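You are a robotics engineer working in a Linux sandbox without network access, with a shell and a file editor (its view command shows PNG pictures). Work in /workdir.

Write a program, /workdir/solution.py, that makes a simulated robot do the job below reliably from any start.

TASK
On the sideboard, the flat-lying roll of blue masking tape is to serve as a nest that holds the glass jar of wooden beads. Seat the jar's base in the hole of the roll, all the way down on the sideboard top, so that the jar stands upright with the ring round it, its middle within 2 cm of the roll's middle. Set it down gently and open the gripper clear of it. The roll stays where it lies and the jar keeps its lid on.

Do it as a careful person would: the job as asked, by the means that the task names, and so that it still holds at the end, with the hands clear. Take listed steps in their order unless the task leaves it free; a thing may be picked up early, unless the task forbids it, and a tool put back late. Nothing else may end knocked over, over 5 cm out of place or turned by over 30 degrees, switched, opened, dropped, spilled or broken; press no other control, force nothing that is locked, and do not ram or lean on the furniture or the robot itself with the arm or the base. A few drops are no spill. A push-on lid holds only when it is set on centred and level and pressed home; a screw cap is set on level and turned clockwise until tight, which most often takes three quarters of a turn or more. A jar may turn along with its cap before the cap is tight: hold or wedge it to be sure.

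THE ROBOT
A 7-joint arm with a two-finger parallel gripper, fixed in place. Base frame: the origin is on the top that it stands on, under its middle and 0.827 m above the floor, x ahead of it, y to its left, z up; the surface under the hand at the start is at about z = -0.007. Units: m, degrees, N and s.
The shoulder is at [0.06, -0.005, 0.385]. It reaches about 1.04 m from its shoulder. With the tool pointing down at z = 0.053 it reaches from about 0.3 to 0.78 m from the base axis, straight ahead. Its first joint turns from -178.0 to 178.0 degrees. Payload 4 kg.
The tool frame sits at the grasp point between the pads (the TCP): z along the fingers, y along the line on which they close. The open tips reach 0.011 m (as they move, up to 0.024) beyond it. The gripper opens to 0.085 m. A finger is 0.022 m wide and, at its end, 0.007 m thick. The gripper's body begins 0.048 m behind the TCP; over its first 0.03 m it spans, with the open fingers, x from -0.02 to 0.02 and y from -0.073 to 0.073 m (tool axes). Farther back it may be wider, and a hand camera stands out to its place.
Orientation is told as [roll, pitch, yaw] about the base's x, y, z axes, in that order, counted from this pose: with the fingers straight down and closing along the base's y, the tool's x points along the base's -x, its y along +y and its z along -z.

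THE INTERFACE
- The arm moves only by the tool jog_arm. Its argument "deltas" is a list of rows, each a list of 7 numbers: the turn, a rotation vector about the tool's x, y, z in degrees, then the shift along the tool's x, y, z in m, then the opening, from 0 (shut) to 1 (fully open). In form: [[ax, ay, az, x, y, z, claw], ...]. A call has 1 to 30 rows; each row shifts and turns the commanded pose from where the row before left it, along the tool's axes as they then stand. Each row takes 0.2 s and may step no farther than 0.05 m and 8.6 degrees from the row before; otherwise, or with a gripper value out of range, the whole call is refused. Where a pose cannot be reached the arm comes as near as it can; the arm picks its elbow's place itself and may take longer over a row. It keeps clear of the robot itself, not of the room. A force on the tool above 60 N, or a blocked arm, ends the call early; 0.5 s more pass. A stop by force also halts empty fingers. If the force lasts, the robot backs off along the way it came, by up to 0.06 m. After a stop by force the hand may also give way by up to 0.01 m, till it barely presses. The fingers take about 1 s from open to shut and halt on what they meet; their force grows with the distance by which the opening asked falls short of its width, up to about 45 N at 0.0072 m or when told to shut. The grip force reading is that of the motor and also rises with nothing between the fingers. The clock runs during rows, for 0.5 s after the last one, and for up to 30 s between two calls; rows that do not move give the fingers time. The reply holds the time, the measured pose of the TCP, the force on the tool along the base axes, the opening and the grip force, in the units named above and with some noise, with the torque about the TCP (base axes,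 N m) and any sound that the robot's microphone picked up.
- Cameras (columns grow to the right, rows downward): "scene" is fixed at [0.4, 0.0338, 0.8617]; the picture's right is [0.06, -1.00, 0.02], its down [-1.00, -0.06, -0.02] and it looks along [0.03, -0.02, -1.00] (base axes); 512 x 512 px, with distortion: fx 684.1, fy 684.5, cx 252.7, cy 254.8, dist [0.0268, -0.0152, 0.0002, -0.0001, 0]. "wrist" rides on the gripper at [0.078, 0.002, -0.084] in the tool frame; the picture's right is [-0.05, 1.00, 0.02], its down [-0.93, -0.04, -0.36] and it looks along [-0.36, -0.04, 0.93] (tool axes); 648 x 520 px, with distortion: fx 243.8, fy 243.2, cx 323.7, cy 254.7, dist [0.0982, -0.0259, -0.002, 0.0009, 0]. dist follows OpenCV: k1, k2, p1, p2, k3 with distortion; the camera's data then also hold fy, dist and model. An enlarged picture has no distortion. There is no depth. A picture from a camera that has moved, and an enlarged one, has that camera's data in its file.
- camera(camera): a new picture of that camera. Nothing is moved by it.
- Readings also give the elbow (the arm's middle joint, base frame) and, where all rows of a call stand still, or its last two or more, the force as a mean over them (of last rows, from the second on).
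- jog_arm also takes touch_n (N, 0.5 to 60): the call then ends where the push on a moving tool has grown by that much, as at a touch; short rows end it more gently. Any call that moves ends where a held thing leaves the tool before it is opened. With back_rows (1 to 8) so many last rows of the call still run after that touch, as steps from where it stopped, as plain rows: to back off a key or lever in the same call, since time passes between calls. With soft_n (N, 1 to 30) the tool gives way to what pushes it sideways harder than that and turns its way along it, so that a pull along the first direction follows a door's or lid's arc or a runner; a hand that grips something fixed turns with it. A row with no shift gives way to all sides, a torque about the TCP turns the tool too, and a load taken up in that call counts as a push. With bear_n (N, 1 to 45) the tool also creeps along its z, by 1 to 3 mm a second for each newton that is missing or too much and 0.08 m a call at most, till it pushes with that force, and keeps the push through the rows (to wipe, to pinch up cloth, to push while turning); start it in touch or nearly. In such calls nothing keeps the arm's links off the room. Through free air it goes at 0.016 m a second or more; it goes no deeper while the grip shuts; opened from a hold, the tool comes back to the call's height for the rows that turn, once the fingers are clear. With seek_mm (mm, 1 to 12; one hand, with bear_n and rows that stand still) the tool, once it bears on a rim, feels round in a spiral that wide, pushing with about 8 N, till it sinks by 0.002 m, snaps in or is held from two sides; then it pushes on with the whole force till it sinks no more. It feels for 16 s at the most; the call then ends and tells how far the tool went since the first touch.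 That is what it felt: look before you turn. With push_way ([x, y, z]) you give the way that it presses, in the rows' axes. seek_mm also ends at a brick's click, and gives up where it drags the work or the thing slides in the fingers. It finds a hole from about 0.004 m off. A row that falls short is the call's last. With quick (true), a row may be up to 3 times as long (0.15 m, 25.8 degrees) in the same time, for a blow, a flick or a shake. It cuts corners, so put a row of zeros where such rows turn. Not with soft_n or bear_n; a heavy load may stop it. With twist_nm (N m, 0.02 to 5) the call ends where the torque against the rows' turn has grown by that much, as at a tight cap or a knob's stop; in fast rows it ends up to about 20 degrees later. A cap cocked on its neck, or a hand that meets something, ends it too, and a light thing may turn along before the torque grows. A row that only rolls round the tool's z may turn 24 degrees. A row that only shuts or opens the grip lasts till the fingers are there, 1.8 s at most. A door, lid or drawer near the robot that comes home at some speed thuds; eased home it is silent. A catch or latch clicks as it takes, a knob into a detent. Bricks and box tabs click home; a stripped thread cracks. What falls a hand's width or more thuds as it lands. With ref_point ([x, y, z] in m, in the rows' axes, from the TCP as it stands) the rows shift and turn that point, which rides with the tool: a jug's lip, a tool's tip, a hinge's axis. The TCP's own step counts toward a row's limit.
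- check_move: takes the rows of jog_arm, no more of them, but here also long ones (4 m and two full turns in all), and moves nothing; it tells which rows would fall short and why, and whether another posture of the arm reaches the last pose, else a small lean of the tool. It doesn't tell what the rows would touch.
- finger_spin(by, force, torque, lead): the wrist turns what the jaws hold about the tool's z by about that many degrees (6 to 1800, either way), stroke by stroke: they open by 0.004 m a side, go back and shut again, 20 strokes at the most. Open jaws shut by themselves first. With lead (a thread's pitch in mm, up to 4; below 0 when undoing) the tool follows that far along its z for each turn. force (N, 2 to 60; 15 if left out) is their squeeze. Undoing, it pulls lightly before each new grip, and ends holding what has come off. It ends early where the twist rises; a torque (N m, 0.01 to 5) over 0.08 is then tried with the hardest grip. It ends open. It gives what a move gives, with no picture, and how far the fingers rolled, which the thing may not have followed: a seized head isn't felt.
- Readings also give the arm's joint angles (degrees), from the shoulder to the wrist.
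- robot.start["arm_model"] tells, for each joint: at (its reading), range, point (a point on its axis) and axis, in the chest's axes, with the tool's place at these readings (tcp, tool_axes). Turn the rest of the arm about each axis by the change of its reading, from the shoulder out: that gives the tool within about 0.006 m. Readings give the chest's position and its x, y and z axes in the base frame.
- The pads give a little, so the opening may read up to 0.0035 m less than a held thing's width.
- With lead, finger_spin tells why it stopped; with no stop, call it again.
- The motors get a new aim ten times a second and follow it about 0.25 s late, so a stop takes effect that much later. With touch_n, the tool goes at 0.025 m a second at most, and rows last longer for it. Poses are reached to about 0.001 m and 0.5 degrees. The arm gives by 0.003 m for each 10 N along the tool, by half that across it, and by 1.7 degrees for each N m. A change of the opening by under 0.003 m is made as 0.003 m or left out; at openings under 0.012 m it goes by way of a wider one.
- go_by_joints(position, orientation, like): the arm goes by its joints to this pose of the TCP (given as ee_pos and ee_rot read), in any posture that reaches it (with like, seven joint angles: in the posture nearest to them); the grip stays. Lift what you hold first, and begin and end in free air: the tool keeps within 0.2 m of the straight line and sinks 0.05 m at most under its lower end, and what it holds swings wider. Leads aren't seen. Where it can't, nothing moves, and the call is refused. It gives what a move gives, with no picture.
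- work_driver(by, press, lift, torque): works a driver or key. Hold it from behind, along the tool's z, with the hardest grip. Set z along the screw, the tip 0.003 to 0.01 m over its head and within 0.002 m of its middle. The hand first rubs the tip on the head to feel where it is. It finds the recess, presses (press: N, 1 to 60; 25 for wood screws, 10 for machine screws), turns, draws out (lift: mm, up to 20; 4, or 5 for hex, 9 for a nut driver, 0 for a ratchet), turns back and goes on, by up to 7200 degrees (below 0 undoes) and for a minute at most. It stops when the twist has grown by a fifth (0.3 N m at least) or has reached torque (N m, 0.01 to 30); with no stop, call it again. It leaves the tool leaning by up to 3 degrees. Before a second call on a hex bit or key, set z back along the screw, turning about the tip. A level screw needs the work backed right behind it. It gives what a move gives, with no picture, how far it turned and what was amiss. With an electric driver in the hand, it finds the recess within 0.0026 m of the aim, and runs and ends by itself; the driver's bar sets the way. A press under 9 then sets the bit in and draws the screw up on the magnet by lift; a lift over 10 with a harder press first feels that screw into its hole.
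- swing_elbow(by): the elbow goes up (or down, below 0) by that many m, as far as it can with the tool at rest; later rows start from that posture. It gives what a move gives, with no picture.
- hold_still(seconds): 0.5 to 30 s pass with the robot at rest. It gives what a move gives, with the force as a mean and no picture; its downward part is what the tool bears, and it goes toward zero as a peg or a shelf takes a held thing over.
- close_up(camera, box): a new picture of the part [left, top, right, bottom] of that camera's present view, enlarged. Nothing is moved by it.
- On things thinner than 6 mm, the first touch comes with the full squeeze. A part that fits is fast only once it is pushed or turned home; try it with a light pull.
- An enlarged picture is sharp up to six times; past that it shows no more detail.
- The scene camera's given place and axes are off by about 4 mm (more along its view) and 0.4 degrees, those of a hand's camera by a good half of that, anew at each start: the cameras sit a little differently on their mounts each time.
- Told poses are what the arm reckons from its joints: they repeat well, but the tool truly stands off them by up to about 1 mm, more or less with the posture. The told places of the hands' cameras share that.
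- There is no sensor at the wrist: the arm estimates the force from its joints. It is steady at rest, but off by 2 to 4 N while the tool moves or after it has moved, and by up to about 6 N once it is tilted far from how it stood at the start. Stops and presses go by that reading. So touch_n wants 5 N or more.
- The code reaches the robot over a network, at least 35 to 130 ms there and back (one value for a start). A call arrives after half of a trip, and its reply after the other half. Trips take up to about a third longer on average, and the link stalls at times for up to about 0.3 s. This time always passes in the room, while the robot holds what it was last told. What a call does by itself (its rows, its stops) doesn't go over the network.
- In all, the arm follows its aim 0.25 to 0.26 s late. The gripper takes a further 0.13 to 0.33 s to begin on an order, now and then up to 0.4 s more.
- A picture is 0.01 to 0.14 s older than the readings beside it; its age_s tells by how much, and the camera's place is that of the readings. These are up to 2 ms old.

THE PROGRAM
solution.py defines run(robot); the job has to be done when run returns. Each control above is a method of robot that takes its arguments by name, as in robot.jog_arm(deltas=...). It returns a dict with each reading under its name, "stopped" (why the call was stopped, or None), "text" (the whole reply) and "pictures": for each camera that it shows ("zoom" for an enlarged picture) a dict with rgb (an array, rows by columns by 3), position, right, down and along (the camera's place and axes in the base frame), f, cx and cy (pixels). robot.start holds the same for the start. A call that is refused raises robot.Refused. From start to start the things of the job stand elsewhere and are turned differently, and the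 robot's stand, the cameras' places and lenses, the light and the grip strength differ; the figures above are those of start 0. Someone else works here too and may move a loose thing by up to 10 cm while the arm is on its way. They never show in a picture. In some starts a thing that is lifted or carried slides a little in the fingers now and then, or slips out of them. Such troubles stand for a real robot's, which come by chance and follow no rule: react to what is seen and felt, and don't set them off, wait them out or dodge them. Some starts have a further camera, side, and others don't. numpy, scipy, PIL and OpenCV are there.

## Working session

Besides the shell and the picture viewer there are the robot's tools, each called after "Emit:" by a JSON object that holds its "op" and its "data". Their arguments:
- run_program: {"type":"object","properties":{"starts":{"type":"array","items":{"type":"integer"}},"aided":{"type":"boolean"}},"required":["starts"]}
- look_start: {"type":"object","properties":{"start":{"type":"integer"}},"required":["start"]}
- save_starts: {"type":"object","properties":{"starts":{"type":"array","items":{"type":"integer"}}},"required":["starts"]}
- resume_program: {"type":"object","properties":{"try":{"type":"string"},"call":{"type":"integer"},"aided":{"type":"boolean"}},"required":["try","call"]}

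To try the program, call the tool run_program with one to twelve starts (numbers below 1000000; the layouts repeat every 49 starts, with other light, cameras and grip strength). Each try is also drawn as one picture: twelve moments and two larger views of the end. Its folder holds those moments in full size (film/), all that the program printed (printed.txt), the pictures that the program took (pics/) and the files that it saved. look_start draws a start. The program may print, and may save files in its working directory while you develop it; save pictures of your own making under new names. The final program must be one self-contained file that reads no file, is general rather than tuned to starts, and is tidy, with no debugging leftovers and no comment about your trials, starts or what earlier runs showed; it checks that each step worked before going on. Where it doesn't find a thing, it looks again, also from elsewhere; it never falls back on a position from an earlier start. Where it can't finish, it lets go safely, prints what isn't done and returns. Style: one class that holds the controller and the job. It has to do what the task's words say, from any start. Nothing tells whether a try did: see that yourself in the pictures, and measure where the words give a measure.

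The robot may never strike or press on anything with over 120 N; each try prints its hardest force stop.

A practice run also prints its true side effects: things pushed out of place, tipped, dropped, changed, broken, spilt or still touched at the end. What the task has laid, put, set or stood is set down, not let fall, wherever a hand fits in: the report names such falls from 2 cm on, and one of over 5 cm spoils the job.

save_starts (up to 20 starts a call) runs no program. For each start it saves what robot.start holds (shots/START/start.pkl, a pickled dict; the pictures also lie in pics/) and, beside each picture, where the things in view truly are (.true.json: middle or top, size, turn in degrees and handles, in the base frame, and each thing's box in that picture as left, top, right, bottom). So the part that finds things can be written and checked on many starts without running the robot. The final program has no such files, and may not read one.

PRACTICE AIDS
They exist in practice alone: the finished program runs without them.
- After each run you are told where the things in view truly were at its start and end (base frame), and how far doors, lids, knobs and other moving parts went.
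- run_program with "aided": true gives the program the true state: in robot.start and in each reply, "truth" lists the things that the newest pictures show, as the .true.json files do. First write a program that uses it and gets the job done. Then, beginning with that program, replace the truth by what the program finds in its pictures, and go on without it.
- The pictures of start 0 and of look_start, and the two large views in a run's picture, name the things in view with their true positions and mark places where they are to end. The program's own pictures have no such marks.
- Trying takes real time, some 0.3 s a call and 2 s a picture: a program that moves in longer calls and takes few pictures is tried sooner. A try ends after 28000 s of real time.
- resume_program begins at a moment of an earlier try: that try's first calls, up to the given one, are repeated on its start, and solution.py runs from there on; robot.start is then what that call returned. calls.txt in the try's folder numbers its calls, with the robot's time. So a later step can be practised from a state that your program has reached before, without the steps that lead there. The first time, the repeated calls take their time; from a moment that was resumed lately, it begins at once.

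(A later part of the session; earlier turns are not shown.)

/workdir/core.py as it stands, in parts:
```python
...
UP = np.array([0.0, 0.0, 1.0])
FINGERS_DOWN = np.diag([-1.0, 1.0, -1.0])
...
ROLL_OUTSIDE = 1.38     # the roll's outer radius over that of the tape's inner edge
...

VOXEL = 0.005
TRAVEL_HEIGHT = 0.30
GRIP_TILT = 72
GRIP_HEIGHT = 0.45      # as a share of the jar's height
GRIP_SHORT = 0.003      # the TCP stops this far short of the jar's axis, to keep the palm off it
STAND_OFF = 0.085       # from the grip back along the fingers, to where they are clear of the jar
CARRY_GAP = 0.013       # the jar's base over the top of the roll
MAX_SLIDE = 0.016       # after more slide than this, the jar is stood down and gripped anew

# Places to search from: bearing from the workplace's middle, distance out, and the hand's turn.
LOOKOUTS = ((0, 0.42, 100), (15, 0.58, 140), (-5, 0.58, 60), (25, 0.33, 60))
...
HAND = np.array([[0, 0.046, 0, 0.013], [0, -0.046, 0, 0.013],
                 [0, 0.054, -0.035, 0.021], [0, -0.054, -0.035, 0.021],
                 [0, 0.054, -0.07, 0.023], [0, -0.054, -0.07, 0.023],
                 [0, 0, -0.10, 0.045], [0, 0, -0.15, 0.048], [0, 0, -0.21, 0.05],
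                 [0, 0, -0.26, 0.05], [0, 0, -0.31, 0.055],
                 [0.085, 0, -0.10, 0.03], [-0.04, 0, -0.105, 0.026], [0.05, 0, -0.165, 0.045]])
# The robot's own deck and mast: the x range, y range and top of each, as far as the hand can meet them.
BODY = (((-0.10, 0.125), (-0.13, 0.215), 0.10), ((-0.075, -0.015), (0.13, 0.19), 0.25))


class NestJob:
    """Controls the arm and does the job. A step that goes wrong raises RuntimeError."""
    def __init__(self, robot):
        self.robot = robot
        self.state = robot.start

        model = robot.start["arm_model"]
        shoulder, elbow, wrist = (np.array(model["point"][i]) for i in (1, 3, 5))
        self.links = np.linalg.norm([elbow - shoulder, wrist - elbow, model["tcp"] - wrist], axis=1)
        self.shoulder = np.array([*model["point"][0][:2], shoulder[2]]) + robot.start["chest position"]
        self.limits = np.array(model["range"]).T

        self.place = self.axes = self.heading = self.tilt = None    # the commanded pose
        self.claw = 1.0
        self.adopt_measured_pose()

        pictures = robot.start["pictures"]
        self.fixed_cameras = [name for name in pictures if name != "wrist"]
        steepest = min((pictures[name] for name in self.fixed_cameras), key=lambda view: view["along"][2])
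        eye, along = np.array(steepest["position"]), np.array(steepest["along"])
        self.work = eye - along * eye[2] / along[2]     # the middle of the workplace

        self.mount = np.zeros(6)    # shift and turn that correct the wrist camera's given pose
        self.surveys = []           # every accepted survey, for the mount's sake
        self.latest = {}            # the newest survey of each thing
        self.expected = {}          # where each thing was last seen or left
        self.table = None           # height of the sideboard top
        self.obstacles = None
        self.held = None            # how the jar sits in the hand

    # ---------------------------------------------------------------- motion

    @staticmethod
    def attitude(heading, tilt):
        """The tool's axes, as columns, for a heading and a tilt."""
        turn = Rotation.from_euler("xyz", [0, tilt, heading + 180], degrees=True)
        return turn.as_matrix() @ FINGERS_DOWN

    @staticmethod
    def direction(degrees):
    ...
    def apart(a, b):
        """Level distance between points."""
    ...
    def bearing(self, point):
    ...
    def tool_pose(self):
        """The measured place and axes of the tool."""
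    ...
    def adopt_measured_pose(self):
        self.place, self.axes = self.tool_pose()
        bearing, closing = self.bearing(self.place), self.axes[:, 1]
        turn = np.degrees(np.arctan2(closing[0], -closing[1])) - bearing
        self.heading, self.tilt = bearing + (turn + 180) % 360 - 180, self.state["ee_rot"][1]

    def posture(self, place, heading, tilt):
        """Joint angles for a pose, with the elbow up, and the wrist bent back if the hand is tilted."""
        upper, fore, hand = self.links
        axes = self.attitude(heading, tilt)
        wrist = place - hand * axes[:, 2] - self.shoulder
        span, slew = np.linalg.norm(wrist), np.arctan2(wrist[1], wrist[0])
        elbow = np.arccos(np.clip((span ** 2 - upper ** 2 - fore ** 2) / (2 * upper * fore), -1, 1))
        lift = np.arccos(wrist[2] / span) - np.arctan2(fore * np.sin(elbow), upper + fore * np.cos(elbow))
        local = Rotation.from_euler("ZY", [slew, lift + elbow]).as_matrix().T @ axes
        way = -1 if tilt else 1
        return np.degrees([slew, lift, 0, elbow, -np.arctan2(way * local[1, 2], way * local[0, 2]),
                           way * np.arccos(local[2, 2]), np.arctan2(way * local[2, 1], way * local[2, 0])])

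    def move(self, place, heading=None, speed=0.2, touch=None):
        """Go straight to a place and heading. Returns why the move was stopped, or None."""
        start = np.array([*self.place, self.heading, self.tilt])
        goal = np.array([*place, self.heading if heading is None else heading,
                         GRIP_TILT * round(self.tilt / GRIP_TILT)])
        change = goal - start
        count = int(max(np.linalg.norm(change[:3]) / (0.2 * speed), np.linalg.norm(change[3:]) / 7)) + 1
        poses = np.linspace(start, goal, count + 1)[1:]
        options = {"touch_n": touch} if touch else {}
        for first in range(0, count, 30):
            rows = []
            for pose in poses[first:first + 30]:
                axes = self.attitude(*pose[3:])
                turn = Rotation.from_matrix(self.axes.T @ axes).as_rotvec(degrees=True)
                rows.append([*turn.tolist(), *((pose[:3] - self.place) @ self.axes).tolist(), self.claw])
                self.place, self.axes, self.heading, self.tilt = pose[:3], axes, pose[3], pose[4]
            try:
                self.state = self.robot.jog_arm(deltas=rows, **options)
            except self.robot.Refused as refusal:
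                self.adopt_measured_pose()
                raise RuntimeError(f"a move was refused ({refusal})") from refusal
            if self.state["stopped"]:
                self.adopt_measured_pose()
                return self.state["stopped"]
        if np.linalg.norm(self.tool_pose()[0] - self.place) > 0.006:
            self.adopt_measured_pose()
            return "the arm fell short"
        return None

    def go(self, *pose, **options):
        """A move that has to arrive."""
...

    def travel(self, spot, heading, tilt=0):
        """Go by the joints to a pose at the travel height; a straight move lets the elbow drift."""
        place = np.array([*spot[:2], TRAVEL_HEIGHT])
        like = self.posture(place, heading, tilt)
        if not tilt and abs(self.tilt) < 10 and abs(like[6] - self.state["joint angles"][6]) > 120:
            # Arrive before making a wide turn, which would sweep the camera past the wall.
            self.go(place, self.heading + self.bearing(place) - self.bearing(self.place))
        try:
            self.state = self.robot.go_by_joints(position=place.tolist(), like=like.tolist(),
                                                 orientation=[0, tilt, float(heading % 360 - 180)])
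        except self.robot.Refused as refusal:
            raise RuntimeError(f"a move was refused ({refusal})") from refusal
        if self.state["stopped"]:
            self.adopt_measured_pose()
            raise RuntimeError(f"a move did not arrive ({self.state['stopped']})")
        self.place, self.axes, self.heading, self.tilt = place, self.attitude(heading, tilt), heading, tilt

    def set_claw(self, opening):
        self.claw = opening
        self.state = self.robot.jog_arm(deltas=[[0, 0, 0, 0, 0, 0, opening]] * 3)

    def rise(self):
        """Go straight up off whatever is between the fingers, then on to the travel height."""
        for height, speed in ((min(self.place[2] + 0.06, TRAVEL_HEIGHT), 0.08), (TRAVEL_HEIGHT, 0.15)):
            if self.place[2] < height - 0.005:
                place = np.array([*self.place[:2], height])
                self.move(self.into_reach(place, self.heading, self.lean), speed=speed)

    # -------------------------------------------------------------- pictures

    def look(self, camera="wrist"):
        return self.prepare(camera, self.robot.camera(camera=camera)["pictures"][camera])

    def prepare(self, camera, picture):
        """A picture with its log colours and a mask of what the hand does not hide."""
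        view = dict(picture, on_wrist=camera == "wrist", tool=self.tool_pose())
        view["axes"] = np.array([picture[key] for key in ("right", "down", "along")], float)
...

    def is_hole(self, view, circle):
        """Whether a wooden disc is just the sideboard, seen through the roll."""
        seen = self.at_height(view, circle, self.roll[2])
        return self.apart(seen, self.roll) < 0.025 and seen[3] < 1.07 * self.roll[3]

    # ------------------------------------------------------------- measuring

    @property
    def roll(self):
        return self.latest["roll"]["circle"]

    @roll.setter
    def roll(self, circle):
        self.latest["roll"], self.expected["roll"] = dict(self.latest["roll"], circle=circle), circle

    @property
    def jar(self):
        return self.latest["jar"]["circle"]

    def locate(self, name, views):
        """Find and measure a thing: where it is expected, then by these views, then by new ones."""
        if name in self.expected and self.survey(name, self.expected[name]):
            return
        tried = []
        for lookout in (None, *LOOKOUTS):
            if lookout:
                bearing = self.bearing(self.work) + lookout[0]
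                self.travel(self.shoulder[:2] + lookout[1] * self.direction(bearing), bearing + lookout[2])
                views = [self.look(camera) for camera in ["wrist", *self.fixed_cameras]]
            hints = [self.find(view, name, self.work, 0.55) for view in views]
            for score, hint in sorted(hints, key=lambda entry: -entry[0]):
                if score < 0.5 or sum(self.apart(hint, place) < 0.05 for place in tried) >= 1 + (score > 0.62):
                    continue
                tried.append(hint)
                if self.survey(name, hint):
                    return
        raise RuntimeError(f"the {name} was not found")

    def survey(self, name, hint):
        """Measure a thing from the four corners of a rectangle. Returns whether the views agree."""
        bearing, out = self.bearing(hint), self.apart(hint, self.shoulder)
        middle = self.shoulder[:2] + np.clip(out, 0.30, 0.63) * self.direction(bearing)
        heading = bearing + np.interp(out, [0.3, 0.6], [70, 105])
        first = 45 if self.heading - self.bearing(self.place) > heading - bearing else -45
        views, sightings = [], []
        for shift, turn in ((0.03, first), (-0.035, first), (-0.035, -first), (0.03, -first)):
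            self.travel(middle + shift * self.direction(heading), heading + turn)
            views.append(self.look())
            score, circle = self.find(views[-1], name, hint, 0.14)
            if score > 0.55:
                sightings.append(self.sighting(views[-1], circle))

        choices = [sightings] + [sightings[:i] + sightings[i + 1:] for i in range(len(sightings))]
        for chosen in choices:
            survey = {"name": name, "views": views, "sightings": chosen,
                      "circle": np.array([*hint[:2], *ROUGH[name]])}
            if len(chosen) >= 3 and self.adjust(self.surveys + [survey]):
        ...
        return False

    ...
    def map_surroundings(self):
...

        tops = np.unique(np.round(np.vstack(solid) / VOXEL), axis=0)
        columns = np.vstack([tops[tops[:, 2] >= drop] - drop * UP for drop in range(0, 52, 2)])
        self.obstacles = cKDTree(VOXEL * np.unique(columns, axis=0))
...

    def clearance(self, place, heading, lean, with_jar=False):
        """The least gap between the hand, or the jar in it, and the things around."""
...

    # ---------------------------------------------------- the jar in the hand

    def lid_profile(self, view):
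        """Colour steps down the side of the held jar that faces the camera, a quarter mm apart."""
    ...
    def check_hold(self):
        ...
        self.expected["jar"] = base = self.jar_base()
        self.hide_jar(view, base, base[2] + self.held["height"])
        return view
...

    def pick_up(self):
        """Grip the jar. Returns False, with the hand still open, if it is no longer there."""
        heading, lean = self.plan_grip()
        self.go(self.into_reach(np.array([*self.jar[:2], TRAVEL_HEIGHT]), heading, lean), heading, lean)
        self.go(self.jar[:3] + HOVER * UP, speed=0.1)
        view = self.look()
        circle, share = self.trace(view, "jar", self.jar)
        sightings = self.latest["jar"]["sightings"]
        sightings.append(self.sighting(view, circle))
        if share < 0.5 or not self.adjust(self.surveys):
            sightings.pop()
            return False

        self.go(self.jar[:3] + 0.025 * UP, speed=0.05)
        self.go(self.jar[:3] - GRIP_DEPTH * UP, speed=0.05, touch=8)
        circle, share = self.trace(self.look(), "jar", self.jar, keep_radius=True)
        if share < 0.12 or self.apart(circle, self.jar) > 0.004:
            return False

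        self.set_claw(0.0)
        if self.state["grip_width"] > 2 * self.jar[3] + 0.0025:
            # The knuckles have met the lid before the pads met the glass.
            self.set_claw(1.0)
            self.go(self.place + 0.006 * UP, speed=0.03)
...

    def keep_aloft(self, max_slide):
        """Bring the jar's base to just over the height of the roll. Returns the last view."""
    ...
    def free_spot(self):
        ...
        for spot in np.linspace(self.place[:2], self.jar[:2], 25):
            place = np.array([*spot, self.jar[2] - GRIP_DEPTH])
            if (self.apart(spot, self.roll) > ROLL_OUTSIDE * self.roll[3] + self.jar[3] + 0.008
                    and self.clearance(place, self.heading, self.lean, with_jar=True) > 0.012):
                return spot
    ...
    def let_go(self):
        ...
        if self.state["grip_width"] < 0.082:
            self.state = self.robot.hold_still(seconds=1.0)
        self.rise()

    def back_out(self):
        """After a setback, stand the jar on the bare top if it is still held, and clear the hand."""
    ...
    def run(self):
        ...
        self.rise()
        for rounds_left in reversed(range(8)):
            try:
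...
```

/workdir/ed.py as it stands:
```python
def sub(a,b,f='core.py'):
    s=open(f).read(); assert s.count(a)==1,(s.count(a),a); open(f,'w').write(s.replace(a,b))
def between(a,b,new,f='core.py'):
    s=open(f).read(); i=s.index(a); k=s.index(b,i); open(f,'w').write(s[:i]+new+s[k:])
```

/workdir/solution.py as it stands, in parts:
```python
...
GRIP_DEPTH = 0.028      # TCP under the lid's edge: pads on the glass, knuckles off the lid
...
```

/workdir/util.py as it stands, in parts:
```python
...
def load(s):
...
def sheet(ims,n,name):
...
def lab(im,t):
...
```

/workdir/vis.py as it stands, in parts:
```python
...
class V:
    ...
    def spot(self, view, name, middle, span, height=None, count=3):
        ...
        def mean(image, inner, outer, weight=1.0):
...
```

```bash
cd /workdir && cat > e4.py <<'E'
from ed import *
between('VOXEL = 0.005','# Places to search','''VOXEL = 0.005
SURVEY_HEIGHT = 0.30
CLEAR_HEIGHT = 0.24     # the hand is over everything on the sideboard
SIDE_TILT = 72
TOP_TILTS = (0, -16)    # for a jar that cannot be reached from the side
STAND_OFF = 0.085       # from the grip back along the fingers, to where they are clear of the jar
CARRY_GAP = 0.013       # the jar's base over the top of the roll
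MAX_SLIDE = 0.016       # after more slide than this, the jar is stood down and gripped anew

''')
sub('''BODY = (((-0.10, 0.125), (-0.13, 0.215), 0.10), ((-0.075, -0.015), (0.13, 0.19), 0.25))
''','''BODY = (((-0.10, 0.125), (-0.13, 0.215), 0.10), ((-0.075, -0.015), (0.13, 0.19), 0.25))
MAX_SLEW = 97           # the first joint's angle at which the upper arm nears the mast
''')
sub('''        self.obstacles = None
''','''        self.obstacles = None
        self.open_side = 1          # 1 if the sideboard's front is on the arm's left, else -1
''')
sub('way = -1 if tilt else 1','way = -1 if tilt > 0 else 1')
sub('''    def move(self, place, heading=None, speed=0.2, touch=None):
        """Go straight to a place and heading. Returns''','''    def pose_of(self, joints):
        """The tool's place and axes at these joint angles."""
        place, turn = self.shoulder, Rotation.identity()
        for link, roll, bend in zip(self.links, joints[:6:2] * [1, -1, -1], joints[1::2]):
            turn = turn * Rotation.from_euler("ZY", [roll, bend], degrees=True)
            place = place + link * turn.apply(UP)
        return place, (turn * Rotation.from_euler("Z", 180 - joints[6], degrees=True)).as_matrix()

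    def move(self, place, heading=None, speed=0.2, touch=None):
        """Go straight to a place and heading. Returns''')
between('        start = np.array([*self.place, self.heading, self.tilt])','        options = {"touch_n"','''        start = np.array([*self.place, self.heading])
        goal = np.array([*place, self.heading if heading is None else heading])
        count = int(max(np.linalg.norm((goal - start)[:3]) / (0.2 * speed), abs(goal[3] - start[3]) / 5)) + 1
        poses = np.linspace(start, goal, count + 1)[1:]
''')
sub('axes = self.attitude(*pose[3:])','axes = self.attitude(pose[3], self.tilt)')
sub('self.place, self.axes, self.heading, self.tilt = pose[:3], axes, pose[3], pose[4]','self.place, self.axes, self.heading = pose[:3], axes, pose[3]')
sub('''        self.heading, self.tilt = bearing + (turn + 180) % 360 - 180, self.state["ee_rot"][1]''','''        self.heading = bearing + (turn + 180) % 360 - 180''')
sub('''        self.place = self.axes = self.heading = self.tilt = None    # the commanded pose
        self.claw = 1.0
''','''        self.place = self.axes = self.heading = None    # the commanded pose
        self.tilt, self.claw = 0, 1.0
''')
between('    def travel(self, spot, heading, tilt=0):','    def set_claw','''    def travel(self, place, heading, tilt=0):
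        """Go by the joints from one high pose to another, in legs that keep the hand up."""
        goal = self.posture(np.array(place), heading, tilt)
        if tilt == self.tilt == 0 and abs(goal[6] - self.state["joint angles"][6]) > 120:
            # Arrive before making a wide turn, which would sweep the camera past the wall.
            self.move(place, self.heading + self.bearing(place) - self.bearing(self.place))
        start = np.array(self.state["joint angles"])
        for joints in np.linspace(start, goal, int(np.abs(goal - start)[:6].max() / 60) + 2)[1:]:
            via, axes = self.pose_of(joints)
            via[2] = max(via[2], CLEAR_HEIGHT)
            angles = Rotation.from_matrix(axes @ FINGERS_DOWN).as_euler("xyz", degrees=True)
            try:
                self.state = self.robot.go_by_joints(position=via.tolist(), orientation=angles.tolist(),
                                                     like=joints.tolist())
            except self.robot.Refused as refusal:
                raise RuntimeError(f"a move was refused ({refusal})") from refusal
            self.adopt_measured_pose()
            self.tilt = None
            if self.state["stopped"]:
                raise RuntimeError(f"a move did not arrive ({self.state['stopped']})")
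        self.place, self.axes, self.heading, self.tilt = via, axes, heading, tilt

''')
between('    def rise(self):','    # ------------------------------------------------------------'+'-- pictures','''    def rise(self):
        if self.place[2] < CLEAR_HEIGHT - 0.01 and self.tilt is not None:
            self.move([*self.place[:2], CLEAR_HEIGHT], speed=0.12)

''')
sub('''self.travel(self.shoulder[:2] + lookout[1] * self.direction(bearing), bearing + lookout[2])''',
'''spot = self.shoulder[:2] + lookout[1] * self.direction(bearing)
                self.travel([*spot, SURVEY_HEIGHT], bearing + lookout[2])''')
sub('self.travel(middle + shift * self.direction(heading), heading + turn)','self.travel([*(middle + shift * self.direction(heading)), SURVEY_HEIGHT], heading + turn)')
sub('''        tops = np.unique(np.round(np.vstack(solid) / VOXEL), axis=0)
''','''        # The other things stand along the wall, so the side without them is the open front.
        things = np.vstack(solid)[:, :2] - self.shoulder[:2]
        left = self.direction(self.bearing((self.jar + self.roll) / 2) + 90)
        sides = np.sign(things[np.linalg.norm(things, axis=1) > 0.3] @ left)
        self.open_side = -1 if sides.sum() > 0.8 * len(sides) else 1

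        for (x0, x1), (y0, y1), top in BODY:
            solid.append(list(product(np.arange(x0, x1, VOXEL), np.arange(y0, y1, VOXEL), [top])))
        tops = np.unique(np.round(np.vstack(solid) / VOXEL), axis=0)
''')
between('    def clearance(self','    # ---------------------------------------------------- the jar in the hand','''    def way_in(self, spot, heading, tilt):
        """The places that lead to a grip on the jar at this spot: high, stood off, and gripping."""
        if tilt == SIDE_TILT:
            # Low enough that a sliding jar meets the sideboard before its lid meets the pads.
            grip = np.append(spot[:2] - 0.003 * self.direction(heading), self.jar[2] - 0.55 * self.jar_height)
        else:
            # The pads on the glass, the knuckles off the lid.
            grip = np.append(spot[:2], self.jar[2] - 0.028)
        off = grip - STAND_OFF * self.attitude(heading, tilt)[:, 2]
        return np.append(off[:2], CLEAR_HEIGHT), off, grip

    def clearance(self, place, heading, tilt):
        """The least gap between the hand, with any jar in it, and the things around."""
        axes = self.attitude(heading, tilt)
        balls = np.c_[place + HAND[:, :3] @ axes.T, HAND[:, 3]]
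        outside = np.c_[self.apart(balls, self.roll) - ROLL_OUTSIDE * self.roll[3], balls[:, 2] - self.roll[2]]
        to_roll = np.linalg.norm(np.maximum(outside, 0), axis=1) - balls[:, 3]
        if self.held:
            base = place + axes @ self.held["base"]
            balls = np.vstack([balls, [[*(base + up * UP), self.jar[3]]
                                       for up in np.linspace(0.02, self.jar_height, 5)]])
        gaps = self.obstacles.query(balls[:, :3], distance_upper_bound=0.12)[0] - balls[:, 3]
        return min(gaps.min(), 4 * to_roll.min(), 0.06)     # the roll is known better than the rest

    def best_heading(self, spot, tilt):
        """The heading that reaches a spot with most room for the hand, as (cost, heading)."""
        low, high = self.limits + np.outer([1, -1], [5, 5, 5, 8, 8, 4, 8])
        low[3], high[0] = 22, MAX_SLEW
        turns, usual = np.arange(-160, 161, 10), 70
        if tilt == SIDE_TILT:
            turns, usual = -self.open_side * np.arange(30, 161, 5), -self.open_side * 70
        options = [(np.inf, None)]
        for turn in turns:
            heading = self.bearing(spot) + turn
            way = self.way_in(spot, heading, tilt)
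            joints = np.array([self.posture(place, heading, tilt) for place in way])
            if np.all((low < joints) & (joints < high)):
                gap = min(self.clearance(place, heading, tilt) for place in way[1:])
                stretch = max(50 - joints[:, 3].min(), 0)
                options.append(((max(0.045 - gap, 0) / 0.015) ** 2 + (abs(turn - usual) + stretch) / 150, heading))
        return min(options, key=lambda option: option[0])

    def plan_grips(self):
        """Headings and tilts at the jar that also suit the roll's place, best first."""
        options = []
        for tilt in (SIDE_TILT, *TOP_TILTS):
            cost, heading = self.best_heading(self.jar, tilt)
            cost += self.best_heading(self.roll, tilt)[0] + (0 if tilt == SIDE_TILT else 6 - tilt / 10)
            if np.isfinite(cost):
                options.append((cost, heading, tilt))
        return [option[1:] for option in sorted(options)]

    def plan_route(self, spot):
        """Poses (x, y, heading) that take the jar to a spot, past the things around."""
        heading = self.best_heading(spot, self.tilt)[1]
        if heading is None:
            raise RuntimeError("the place for the jar is out of reach in this grip")
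        *goal, standing = self.way_in(spot, heading, self.tilt)[2]
        start, end = np.array([*self.place[:2], self.heading]), np.array([*goal, heading])
        across = np.array([start[1] - end[1], end[0] - start[0], 0]) / max(self.apart(start, end), 1e-6)

        def cost(via):
            poses = np.vstack([np.linspace(start, via, 9), np.linspace(via, end, 9)])
            gaps = np.array([[self.clearance(np.array([*pose[:2], z]), pose[2], self.tilt)
                              for z in (standing + 0.035, standing)] for pose in poses])
            tight = np.maximum([0.025, 0.005] - gaps, 0) @ [10, 1]
            return self.apart(start, via) + self.apart(via, end) + tight.max() + tight.mean()

        vias = [start + (end - start) * [along, along, turned] + aside * across
                for aside in (0, 0.02, -0.02, 0.04, -0.04, 0.07, -0.07, 0.11, -0.11)
                for along, turned in ((0.5, 0.5), (0.25, 0), (0.25, 0.5), (0.75, 0.5), (0.75, 1))]
        return [min(vias, key=lambda via: round(cost(via), 3)), end]

''')
sub('''    def locate(self, name, views):''','''    @property
    def jar_height(self):
        return min(survey["circle"][2] for survey in self.surveys if survey["name"] == "jar") - self.table

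    def locate(self, name, views):''')
sub('base[2] + self.held["height"]','base[2] + self.jar_height')
between('    def pick_up(self):','    def keep_aloft','''    def pick_up(self):
        """Grip the jar. Returns False, with the hand still open, if it is no longer there."""
        heading, tilt = self.plan_grips()[0]
        high, off, grip = self.way_in(self.jar, heading, tilt)
        self.travel(high, heading, tilt)
        self.look()
        self.go([*off[:2], self.jar[2] + 0.05], speed=0.1)
        self.look()
        self.go(off, speed=0.08)
        self.look()
        self.go(grip, speed=0.05, touch=8)
        self.look()
        self.set_claw(0.0)
        if abs(self.state["grip_width"] - 2 * self.jar[3]) > 0.006:
            raise RuntimeError("the fingers did not close on the jar")

        tcp, axes = self.tool_pose()
        self.held = {"width": self.state["grip_width"], "slide": 0.0, "lid": (self.jar[:3] - tcp) @ axes,
                     "base": (self.jar[:3] - self.jar_height * UP - tcp) @ axes}
        self.held["profile"] = self.lid_profile(self.look())
        return True

''')
sub('''            place = np.array([*spot, self.jar[2] - GRIP_DEPTH])
''','''            place = self.way_in(spot, self.heading, self.tilt)[2]
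''')
sub('self.clearance(place, self.heading, self.lean, with_jar=True)','self.clearance(place, self.heading, self.tilt)')
sub('''            self.state = self.robot.hold_still(seconds=1.0)
        self.rise()''','''            self.state = self.robot.hold_still(seconds=1.0)
        if self.place[2] < self.jar[2] + 0.02 and self.tilt is not None:
            self.move(self.place - STAND_OFF * self.axes[:, 2], speed=0.06)
        self.rise()''')
E
python e4.py && grep -n "lean\|GRIP_DEPTH\|TRAVEL_HEIGHT\|into_reach\|GRIP_TILT" core.py; cat > probe.py <<'E'

def _centre(self, view):
    for c in self.fixed_cameras: self.look(c)
    for rows in ([[0,0,0,0,0,-.01,0]], [[0,0,0,0,0,-.01,0],[0,0,0,0,-.9,0,0]]):
        r=self.robot.check_move(deltas=rows); print({k:v for k,v in r.items() if k!='truth'})
NestJob.centre_over_roll=_centre
E
cat core.py probe.py shim.py | sed 's/reversed(range(8))/reversed(range(3))/' > solution.py; python -c "import solution"
```

```text
(no output)
```

Emit:
{"op": "run_program", "data": {"starts": [4,10,26,32], "aided": true}}

```text
start 4: the program crashed; ended at 1 s after 1 calls; force stops 0; side effects: none; picture: runs/008_start4/film.png
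truly, at the start (base frame, m): bead jar middle [0.361, 0.092, 0.058], turned -100.0 degrees; sideboard top top [0.164, -0.098, -0.004], turned 179.0 degrees; small bowl middle [0.433, -0.189, 0.04], turned -122.0 degrees; kitchen scale middle [0.434, -0.187, 0.006], turned 148.0 degrees; kitchen scale tare button middle [0.432, -0.078, 0.017], slid to -0.0 (shut 0.0, open 0.002); notions chest top right drawer middle [0.693, -0.205, 0.153], slid to 0.0 (shut 0.0, open 0.117); notions chest middle right drawer middle [0.693, -0.205, 0.089], slid to 0.0 (shut 0.0, open 0.117); lid middle [0.361, 0.092, 0.121], turned -100.0 degrees; woven sample cloth middle [0.153, -0.078, -0.003], its own corners [[0.286, 0.082, -0.003], [0.03, 0.087, -0.003], [0.022, -0.234, -0.003], [0.279, -0.238, -0.003]], 100% lying open; notions chest bottom right drawer middle [0.693, -0.205, 0.025], slid to 0.0 (shut 0.0, open 0.117); notions chest middle [0.758, -0.208, 0.097], turned -87.0 degrees; notions chest top left drawer middle [0.822, -0.198, 0.153], slid to 0.0 (shut 0.0, open 0.117)
truly, at the end (base frame, m): bead jar middle [0.361, 0.092, 0.058], turned -100.0 degrees; sideboard top top [0.164, -0.098, -0.004], turned 179.0 degrees; small bowl middle [0.433, -0.189, 0.04], turned -122.0 degrees; kitchen scale middle [0.434, -0.187, 0.006], turned 148.0 degrees; kitchen scale tare button middle [0.432, -0.078, 0.017], slid to -0.0 (shut 0.0, open 0.002); notions chest top right drawer middle [0.693, -0.205, 0.153], slid to 0.0 (shut 0.0, open 0.117); notions chest middle right drawer middle [0.693, -0.205, 0.089], slid to 0.0 (shut 0.0, open 0.117); lid middle [0.361, 0.092, 0.121], turned -100.0 degrees; notions chest bottom right drawer middle [0.693, -0.205, 0.025], slid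 to 0.0 (shut 0.0, open 0.117); woven sample cloth middle [0.153, -0.078, -0.003], its own corners [[0.286, 0.082, -0.003], [0.03, 0.087, -0.003], [0.022, -0.234, -0.003], [0.279, -0.238, -0.003]], 100% lying open; notions chest middle [0.758, -0.208, 0.097], turned -87.0 degrees; notions chest top left drawer middle [0.822, -0.198, 0.153], slid to 0.0 (shut 0.0, open 0.117)
truly, parts that move: kitchen scale tare button slides from 0 (shut) to 2 (open) mm: -0 at the start, -0 to -0 on the way, -0 at the end; notions chest top right drawer slides from 0 (shut) to 117 (open) mm: 0 at the start, 0 to 0 on the way, 0 at the end; notions chest middle right drawer slides from 0 (shut) to 117 (open) mm: 0 at the start, 0 to 0 on the way, 0 at the end; notions chest bottom right drawer slides from 0 (shut) to 117 (open) mm: 0 at the start, 0 to 0 on the way, 0 at the end; notions chest top left drawer slides from 0 (shut) to 117 (open) mm: 0 at the start, 0 to 0 on the way, 0 at the end
Traceback (most recent call last):
  File "solution.py", line 874, in run
    try: spy.job.run()
         ~~~~~~~~~~~^^
  File "solution.py", line 819, in run
    self.rise()
    ~~~~~~~~~^^
  File "solution.py", line 200, in rise
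    self.move([*self.place[:2], CLEAR_HEIGHT], speed=0.12)
    ~~~~~~~~~^^^^^^^^^^^^^^^^^^^^^^^^^^^^^^^^^^^^^^^^^^^^^
  File "solution.py", line 154, in move
    self.state = self.robot.jog_arm(deltas=rows, **options)
                 ~~~~~~~~~~~~~~~~~~^^^^^^^^^^^^^^^^^^^^^^^^
  File "solution.py", line 867, in call
    rep = getattr(s._r, name)(**kw); s.note('/'.join(names[::-1]), rep); return rep
                                     ~~~~~~^^^^^^^^^^^^^^^^^^^^^^^^^^^^
  File "solution.py", line 860, in note
    if j: T['_est'] = {**{k: v['circle'].copy() for k, v in j.latest.items()}, 'table': j.table, 'slide': j.held and j.held['slide'], 'mount': j.mount.copy(), 'heading': j.heading, 'lean': j.lean}
                                                                                                                                                                                             ^^^^^^
AttributeError: 'NestJob' object has no attribute 'lean'

start 10: the program crashed; ended at 1 s after 1 calls; force stops 0; side effects: none; picture: runs/008_start10/film.png
truly, at the start (base frame, m): bead jar middle [0.621, 0.11, 0.057], turned 55.0 degrees; sideboard top top [0.16, -0.084, -0.002], turned -178.0 degrees; lid middle [0.621, 0.11, 0.118], turned 55.0 degrees; masking tape middle [0.707, -0.008, 0.011], turned -88.0 degrees; kitchen scale tare button middle [0.37, -0.072, 0.018], slid to -0.0 (shut 0.0, open 0.002); notions chest top right drawer middle [0.667, -0.161, 0.149], slid to 0.0 (shut 0.0, open 0.113)
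truly, at the end (base frame, m): bead jar middle [0.621, 0.11, 0.057], turned 55.0 degrees; sideboard top top [0.16, -0.084, -0.002], turned -178.0 degrees; lid middle [0.621, 0.11, 0.118], turned 55.0 degrees; masking tape middle [0.707, -0.008, 0.011], turned -88.0 degrees; kitchen scale tare button middle [0.37, -0.072, 0.018], slid to -0.0 (shut 0.0, open 0.002); notions chest top right drawer middle [0.667, -0.161, 0.149], slid to 0.0 (shut 0.0, open 0.113)
truly, parts that move: kitchen scale tare button slides from 0 (shut) to 2 (open) mm: -0 at the start, -0 to -0 on the way, -0 at the end; notions chest top right drawer slides from 0 (shut) to 113 (open) mm: 0 at the start, 0 to 0 on the way, 0 at the end
Traceback (most recent call last):
  File "solution.py", line 874, in run
    try: spy.job.run()
         ~~~~~~~~~~~^^
  File "solution.py", line 819, in run
    self.rise()
    ~~~~~~~~~^^
  File "solution.py", line 200, in rise
    self.move([*self.place[:2], CLEAR_HEIGHT], speed=0.12)
    ~~~~~~~~~^^^^^^^^^^^^^^^^^^^^^^^^^^^^^^^^^^^^^^^^^^^^^
  File "solution.py", line 154, in move
    self.state = self.robot.jog_arm(deltas=rows, **options)
                 ~~~~~~~~~~~~~~~~~~^^^^^^^^^^^^^^^^^^^^^^^^
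  File "solution.py", line 867, in call
    rep = getattr(s._r, name)(**kw); s.note('/'.join(names[::-1]), rep); return rep
                                     ~~~~~~^^^^^^^^^^^^^^^^^^^^^^^^^^^^
  File "solution.py", line 860, in note
    if j: T['_est'] = {**{k: v['circle'].copy() for k, v in j.latest.items()}, 'table': j.table, 'slide': j.held and j.held['slide'], 'mount': j.mount.copy(), 'heading': j.heading, 'lean': j.lean}
                                                                                                                                                                                             ^^^^^^
AttributeError: 'NestJob' object has no attribute 'lean'

start 26: the program crashed; ended at 1 s after 1 calls; force stops 0; side effects: none; picture: runs/008_start26/film.png
truly, at the start (base frame, m): bead jar middle [0.296, 0.076, 0.043], turned 84.0 degrees; sideboard top top [0.142, -0.067, -0.009], turned 174.0 degrees; lid middle [0.296, 0.076, 0.098], turned 84.0 degrees; masking tape middle [0.51, 0.041, 0.002], turned -96.0 degrees; kitchen scale tare button middle [0.332, -0.025, 0.008], slid to -0.0 (shut 0.0, open 0.002); small bowl middle [0.37, -0.112, 0.028], turned -99.0 degrees; notions chest top right drawer middle [0.573, -0.155, 0.125], slid to 0.0 (shut 0.0, open 0.101); kitchen scale middle [0.37, -0.11, -0.001], turned 171.0 degrees; notions chest middle right drawer middle [0.573, -0.155, 0.07], slid to 0.0 (shut 0.0, open 0.101); notions chest bottom right drawer middle [0.573, -0.155, 0.015], slid to 0.0 (shut 0.0, open 0.101); notions chest middle [0.621, -0.184, 0.077], turned -115.0 degrees; notions chest top left drawer middle [0.674, -0.202, 0.125], slid to 0.0 (shut 0.0, open 0.101); woven sample cloth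 middle [0.134, -0.049, -0.009], its own corners [[0.262, 0.078, -0.009], [0.041, 0.102, -0.009], [0.009, -0.172, -0.009], [0.23, -0.197, -0.009]], 100% lying open; notions chest middle left drawer middle [0.674, -0.203, 0.07], slid to 0.0 (shut 0.0, open 0.101)
truly, at the end (base frame, m): bead jar middle [0.296, 0.076, 0.043], turned 84.0 degrees; sideboard top top [0.142, -0.067, -0.009], turned 174.0 degrees; lid middle [0.296, 0.076, 0.098], turned 84.0 degrees; masking tape middle [0.51, 0.041, 0.002], turned -96.0 degrees; kitchen scale tare button middle [0.332, -0.025, 0.008], slid to -0.0 (shut 0.0, open 0.002); notions chest top right drawer middle [0.573, -0.155, 0.125], slid to 0.0 (shut 0.0, open 0.101); small bowl middle [0.37, -0.112, 0.028], turned -99.0 degrees; kitchen scale middle [0.37, -0.11, -0.001], turned 171.0 degrees; notions chest middle right drawer middle [0.573, -0.155, 0.07], slid to 0.0 (shut 0.0, open 0.101); notions chest bottom right drawer middle [0.573, -0.155, 0.015], slid to 0.0 (shut 0.0, open 0.101); notions chest middle [0.621, -0.184, 0.077], turned -115.0 degrees; notions chest top left drawer middle [0.674, -0.202, 0.125], slid to 0.0 (shut 0.0, open 0.101); notions chest middle left drawer middle [0.674, -0.203, 0.07], slid to 0.0 (shut 0.0, open 0.101); woven sample cloth middle [0.134, -0.049, -0.009], its own corners [[0.262, 0.078, -0.009], [0.041, 0.102, -0.009], [0.009, -0.172, -0.009], [0.23, -0.197, -0.009]], 100% lying open
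truly, parts that move: kitchen scale tare button slides from 0 (shut) to 2 (open) mm: -0 at the start, -0 to -0 on the way, -0 at the end; notions chest top right drawer slides from 0 (shut) to 101 (open) mm: 0 at the start, 0 to 0 on the way, 0 at the end; notions chest middle right drawer slides from 0 (shut) to 101 (open) mm: 0 at the start, 0 to 0 on the way, 0 at the end; notions chest bottom right drawer slides from 0 (shut) to 101 (open) mm: 0 at the start, 0 to 0 on the way, 0 at the end; notions chest top left drawer slides from 0 (shut) to 101 (open) mm: 0 at the start, 0 to 0 on the way, 0 at the end; notions chest middle left drawer slides from 0 (shut) to 101 (open) mm: 0 at the start, 0 to 0 on the way, 0 at the end
Traceback (most recent call last):
  File "solution.py", line 874, in run
    try: spy.job.run()
         ~~~~~~~~~~~^^
  File "solution.py", line 819, in run
    self.rise()
    ~~~~~~~~~^^
  File "solution.py", line 200, in rise
    self.move([*self.place[:2], CLEAR_HEIGHT], speed=0.12)
    ~~~~~~~~~^^^^^^^^^^^^^^^^^^^^^^^^^^^^^^^^^^^^^^^^^^^^^
  File "solution.py", line 154, in move
    self.state = self.robot.jog_arm(deltas=rows, **options)
                 ~~~~~~~~~~~~~~~~~~^^^^^^^^^^^^^^^^^^^^^^^^
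  File "solution.py", line 867, in call
    rep = getattr(s._r, name)(**kw); s.note('/'.join(names[::-1]), rep); return rep
                                     ~~~~~~^^^^^^^^^^^^^^^^^^^^^^^^^^^^
  File "solution.py", line 860, in note
    if j: T['_est'] = {**{k: v['circle'].copy() for k, v in j.latest.items()}, 'table': j.table, 'slide': j.held and j.held['slide'], 'mount': j.mount.copy(), 'heading': j.heading, 'lean': j.lean}
                                                                                                                                                                                             ^^^^^^
AttributeError: 'NestJob' object has no attribute 'lean'

start 32: the program crashed; ended at 4 s after 1 calls; force stops 0; side effects: none; picture: runs/008_start32/film.png
truly, at the start (base frame, m): bead jar middle [0.287, 0.444, 0.053], turned 19.0 degrees; lid middle [0.287, 0.444, 0.107], turned 19.0 degrees; masking tape middle [0.324, 0.553, 0.011], turned -39.0 degrees; notions chest top right drawer middle [0.435, 0.32, 0.135], slid to 0.0 (shut 0.0, open 0.101); notions chest top left drawer middle [0.505, 0.407, 0.135], slid to 0.0 (shut 0.0, open 0.101); notions chest middle right drawer middle [0.435, 0.32, 0.079], slid to 0.0 (shut 0.0, open 0.101); notions chest middle [0.475, 0.36, 0.086], turned -39.0 degrees; notions chest middle left drawer middle [0.505, 0.407, 0.079], slid to 0.0 (shut 0.0, open 0.101); notions chest bottom right drawer middle [0.435, 0.32, 0.024], slid to 0.0 (shut 0.0, open 0.101); kitchen scale tare button middle [0.232, 0.215, 0.017], slid to -0.0 (shut 0.0, open 0.002); notions chest bottom left drawer middle [0.505, 0.407, 0.024], slid to 0.0 (shut 0.0, open 0.101); small bowl middle [0.327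, 0.204, 0.037], turned -39.0 degrees; kitchen scale middle [0.326, 0.205, 0.008], turned -129.0 degrees
truly, at the end (base frame, m): bead jar middle [0.287, 0.444, 0.053], turned 19.0 degrees; lid middle [0.287, 0.444, 0.107], turned 19.0 degrees; masking tape middle [0.324, 0.553, 0.011], turned -39.0 degrees; notions chest top left drawer middle [0.505, 0.407, 0.135], slid to 0.0 (shut 0.0, open 0.101); notions chest top right drawer middle [0.435, 0.32, 0.135], slid to 0.0 (shut 0.0, open 0.101); notions chest middle left drawer middle [0.505, 0.407, 0.079], slid to 0.0 (shut 0.0, open 0.101); notions chest middle [0.475, 0.36, 0.086], turned -39.0 degrees; notions chest middle right drawer middle [0.435, 0.32, 0.079], slid to 0.0 (shut 0.0, open 0.101); notions chest bottom left drawer middle [0.505, 0.407, 0.024], slid to 0.0 (shut 0.0, open 0.101); notions chest bottom right drawer middle [0.435, 0.32, 0.024], slid to 0.0 (shut 0.0, open 0.101); small bowl middle [0.327, 0.204, 0.037], turned -39.0 degrees; kitchen scale tare button middle [0.232, 0.215, 0.017], slid to -0.0 (shut 0.0, open 0.002)
truly, parts that move: notions chest top right drawer slides from 0 (shut) to 101 (open) mm: 0 at the start, 0 to 0 on the way, 0 at the end; notions chest top left drawer slides from 0 (shut) to 101 (open) mm: 0 at the start, 0 to 0 on the way, 0 at the end; notions chest middle right drawer slides from 0 (shut) to 101 (open) mm: 0 at the start, 0 to 0 on the way, 0 at the end; notions chest middle left drawer slides from 0 (shut) to 101 (open) mm: 0 at the start, 0 to 0 on the way, 0 at the end; notions chest bottom right drawer slides from 0 (shut) to 101 (open) mm: 0 at the start, 0 to 0 on the way, 0 at the end; kitchen scale tare button slides from 0 (shut)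 to 2 (open) mm: -0 at the start, -0 to -0 on the way, -0 at the end; notions chest bottom left drawer slides from 0 (shut) to 101 (open) mm: 0 at the start, 0 to 0 on the way, 0 at the end
Traceback (most recent call last):
  File "solution.py", line 874, in run
    try: spy.job.run()
         ~~~~~~~~~~~^^
  File "solution.py", line 822, in run
    self.take_stock(views)
    ~~~~~~~~~~~~~~~^^^^^^^
  File "solution.py", line 469, in take_stock
    self.locate("roll", views)
    ~~~~~~~~~~~^^^^^^^^^^^^^^^
  File "solution.py", line 395, in locate
    if self.survey(name, hint):
       ~~~~~~~~~~~^^^^^^^^^^^^
  File "solution.py", line 407, in survey
    self.travel([*(middle + shift * self.direction(heading)), SURVEY_HEIGHT], heading + turn)
    ~~~~~~~~~~~^^^^^^^^^^^^^^^^^^^^^^^^^^^^^^^^^^^^^^^^^^^^^^^^^^^^^^^^^^^^^^^^^^^^^^^^^^^^^^
  File "solution.py", line 184, in travel
    self.state = self.robot.go_by_joints(position=via.tolist(), orientation=angles.tolist(),
                 ~~~~~~~~~~~~~~~~~~~~~~~^^^^^^^^^^^^^^^^^^^^^^^^^^^^^^^^^^^^^^^^^^^^^^^^^^^^
  File "solution.py", line 867, in call
    rep = getattr(s._r, name)(**kw); s.note('/'.join(names[::-1]), rep); return rep
                                     ~~~~~~^^^^^^^^^^^^^^^^^^^^^^^^^^^^
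  File "solution.py", line 860, in note
    if j: T['_est'] = {**{k: v['circle'].copy() for k, v in j.latest.items()}, 'table': j.table, 'slide': j.held and j.held['slide'], 'mount': j.mount.copy(), 'heading': j.heading, 'lean': j.lean}
                                                                                                                                                                                             ^^^^^^
AttributeError: 'NestJob' object has no attribute 'lean'
```

```bash
cd /workdir && sed -i "s/'lean': j.lean/'lean': j.tilt or 0/" shim.py && cat core.py probe.py shim.py | sed 's/reversed(range(8))/reversed(range(3))/' > solution.py; python -c "import solution"; python -m pyflakes solution.py 2>&1 | head -3
```

```text
python3.13: No module named pyflakes
```

Emit:
{"op": "run_program", "data": {"starts": [10], "aided": true}}

```text
start 10: the program ran to its end; ended at 92 s after 63 calls; force stops 0; side effects: none; picture: runs/009_start10/film.png
truly, at the start (base frame, m): bead jar middle [0.621, 0.11, 0.057], turned 55.0 degrees; sideboard top top [0.16, -0.084, -0.002], turned -178.0 degrees; lid middle [0.621, 0.11, 0.118], turned 55.0 degrees; masking tape middle [0.707, -0.008, 0.011], turned -88.0 degrees; kitchen scale tare button middle [0.37, -0.072, 0.018], slid to -0.0 (shut 0.0, open 0.002); notions chest top right drawer middle [0.667, -0.161, 0.149], slid to 0.0 (shut 0.0, open 0.113)
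truly, at the end (base frame, m): bead jar middle [0.708, -0.008, 0.057], turned 43.0 degrees; sideboard top top [0.16, -0.084, -0.002], turned -178.0 degrees; lid middle [0.708, -0.008, 0.118], turned 43.0 degrees; notions chest top right drawer middle [0.667, -0.161, 0.149], slid to 0.0 (shut 0.0, open 0.113); notions chest top left drawer middle [0.792, -0.156, 0.149], slid to 0.0 (shut 0.0, open 0.113); notions chest middle right drawer middle [0.667, -0.161, 0.087], slid to 0.0 (shut 0.0, open 0.113); notions chest middle [0.73, -0.165, 0.095], turned -88.0 degrees; masking tape middle [0.707, -0.008, 0.011], turned -88.0 degrees; notions chest middle left drawer middle [0.792, -0.156, 0.087], slid to 0.0 (shut 0.0, open 0.113); notions chest bottom right drawer middle [0.667, -0.161, 0.025], slid to 0.0 (shut 0.0, open 0.113); notions chest bottom left drawer middle [0.792, -0.156, 0.025], slid to 0.0 (shut 0.0, open 0.113); small bowl middle [0.417, -0.168, 0.04], turned -96.0 degrees; kitchen scale tare button middle [0.37, -0.072, 0.018], slid to -0.0 (shut 0.0, open 0.002); kitchen scale middle [0.417, -0.166, 0.007], turned 174.0 degrees
truly, parts that move: kitchen scale tare button slides from 0 (shut) to 2 (open) mm: -0 at the start, -0 to -0 on the way, -0 at the end; notions chest top right drawer slides from 0 (shut) to 113 (open) mm: 0 at the start, 0 to 0 on the way, 0 at the end; notions chest top left drawer slides from 0 (shut) to 113 (open) mm: 0 at the start, 0 to 0 on the way, 0 at the end; notions chest middle right drawer slides from 0 (shut) to 113 (open) mm: 0 at the start, 0 to 0 on the way, 0 at the end; notions chest middle left drawer slides from 0 (shut) to 113 (open) mm: 0 at the start, 0 to 0 on the way, 0 at the end; notions chest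 bottom right drawer slides from 0 (shut) to 113 (open) mm: 0 at the start, 0 to 0 on the way, 0 at the end; notions chest bottom left drawer slides from 0 (shut) to 113 (open) mm: 0 at the start, 0 to 0 on the way, 0 at the end; left sideboard door turns from 0 (shut) to 108 (open) degrees: 0 at the start, 0 to 0 on the way, 0 at the end
{'stopped': None, 'text': 'every row is in reach', 'every row is in reach': '', 'pictures': {}}
{'stopped': None, 'text': 'would fall short: row 2 (row 2: joint 4 at its end (1 is at the shoulder); short by 0.802 m and 0.0 degrees; no clear posture reaches the last pose from here)', 'would fall short': 'row 2 (row 2: joint 4 at its end (1 is at the shoulder); short by 0.802 m and 0.0 degrees; no clear posture reaches the last pose from here)', 'pictures': {}}
Done: the jar stands in the roll, 2 mm off its middle.
```

```bash
cd /workdir && cat > t8.py <<'E'
from util import *
import sys
L=pickle.load(open(sys.argv[1]+'/log.pkl','rb')); ims=[]
for i,(t,r,l,T) in enumerate(L):
    if i and 'survey' not in t or 'travel' in t and i>40:
        e=T['_est']; j=T['bead jar']
        if 'ee_pos' in r and not t.endswith('look'): print(i,t[-20:],l['t'],l['ee_pos'],np.round(l['joint angles']).astype(int),'F',l['wrist_force'][2],'sl',e['slide'] and round(e['slide']*1e3,1),j['centre'],j['tilt'],(r['stopped'] or '')[:20])
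        elif t.endswith('look') and ('pick' in t or 'seat' in t):
            for c,p in r['pictures'].items(): ims.append(lab(cv2.resize(p['rgb'],(432,346)),f'{i} {t[-16:]}'))
sheet(ims[:16],4,'pics/a.png')
E
python t8.py runs/009_start10
```

```text
1 rise/move 1.3 [0.4967, 0.2349, 0.2405] [ 13  37 -24  90  17  57 137] F -0.9 sl None [0.621, 0.11, 0.057] 0 
19 pick_up/travel 32.7 [0.7551, 0.4109, 0.3045] [ 25  48  -1  71 -38  20 110] F -1.7 sl None [0.621, 0.11, 0.057] 0 
20 pick_up/travel 36.1 [0.7998, 0.3639, 0.2861] [ 38  55   0  75 -76 -34  72] F -2.7 sl None [0.621, 0.11, 0.057] 0 
21 pick_up/travel 39.7 [0.5775, 0.1811, 0.2401] [  50   62    0   80 -115  -87   36] F -2.6 sl None [0.621, 0.11, 0.057] 0 
23 pick_up/go/move 42.0 [0.5777, 0.1823, 0.1741] [  50   70    0   77 -115  -85   32] F -2.6 sl None [0.621, 0.11, 0.057] 0 
25 pick_up/go/move 44.0 [0.5778, 0.1815, 0.0799] [  50   81    0   70 -115  -83   27] F -1.9 sl None [0.621, 0.11, 0.057] 0 
27 pick_up/go/move 48.1 [0.6197, 0.1124, 0.0538] [  43   83    3   73 -110  -76   25] F -1.4 sl None [0.621, 0.11, 0.057] 0 
29 pick_up/set_claw 50.3 [0.6193, 0.1127, 0.0536] [  44   83    3   73 -110  -76   25] F -0.6 sl None [0.621, 0.11, 0.057] 0 
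32 y/keep_aloft/go/move 52.9 [0.6189, 0.1129, 0.0922] [  43   78    3   77 -109  -76   26] F -4.2 sl 0.0 [0.621, 0.11, 0.096] 0 
34 seat/carry/go/move 54.4 [0.6486, 0.0727, 0.0915] [  38   79    4   72 -110  -76   30] F -3.8 sl 0.2 [0.65, 0.07, 0.095] 0 
36 seat/carry/go/move 55.6 [0.6625, 0.0534, 0.0919] [  36   80    4   70 -110  -76   32] F -3.8 sl -0.2 [0.664, 0.051, 0.096] 0 
38 seat/carry/go/move 56.9 [0.683, 0.0246, 0.0909] [  32   81    5   65 -111  -76   35] F -3.6 sl -0.2 [0.684, 0.022, 0.095] 0 
40 seat/carry/go/move 58.3 [0.7058, -0.0056, 0.0911] [  28   83    5   59 -111  -77   40] F -4.2 sl -0.5 [0.707, -0.009, 0.095] 0 
45 seat/move 59.6 [0.706, -0.0052, 0.0877] [  28   84    5   58 -111  -77   40] F -3.7 sl 0.0 [0.707, -0.008, 0.091] 0 
46 seat/move 60.6 [0.7062, -0.0055, 0.0839] [  28   84    5   58 -111  -77   40] F -2.8 sl 0.0 [0.707, -0.009, 0.087] 0 
47 seat/lower/move 64.3 [0.7072, -0.0046, 0.0537] [  29   88    6   54 -112  -77   39] F -0.9 sl 0.0 [0.708, -0.008, 0.057] 0 stopped in row 15: t
49 let_go/set_claw 66.0 [0.7072, -0.0046, 0.0537] [  29   88    6   54 -112  -77   39] F -1.0 sl None [0.708, -0.008, 0.057] 0 
50 let_go/move 68.3 [0.6798, 0.0715, 0.0796] [  35   86    3   52 -115  -84   40] F -3.5 sl None [0.708, -0.008, 0.057] 0 
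51 let_go/rise/move 71.0 [0.6799, 0.0712, 0.2393] [  35   68    3   63 -115  -87   48] F -3.0 sl None [0.708, -0.008, 0.057] 0 
54 locate/survey/travel 74.9 [0.9374, 0.1996, 0.3265] [ 24  62   3  59 -78 -31  51] F -2.6 sl None [0.708, -0.008, 0.057] 0 
55 locate/survey/travel 78.5 [0.8918, 0.2623, 0.3241] [ 14  55   3  55 -42  25  56] F -1.3 sl None [0.708, -0.008, 0.057] 0 
56 locate/survey/travel 82.1 [0.6828, 0.0215, 0.2999] [ 2 48  2 52 -1 80 58] F -1.0 sl None [0.708, -0.008, 0.057] 0 
58 locate/survey/travel 84.2 [0.6986, -0.0415, 0.2999] [-4 51  0 46  0 83 63] F -0.4 sl None [0.708, -0.008, 0.057] 0 
60 locate/survey/travel 90.4 [0.6981, -0.0415, 0.2999] [ -5  51  -2  46   2  83 152] F 0.0 sl None [0.708, -0.008, 0.057] 0 
62 locate/survey/travel 91.8 [0.6825, 0.0212, 0.3006] [  1  48  -3  52   2  80 146] F 0.4 sl None [0.708, -0.008, 0.057] 0 
```

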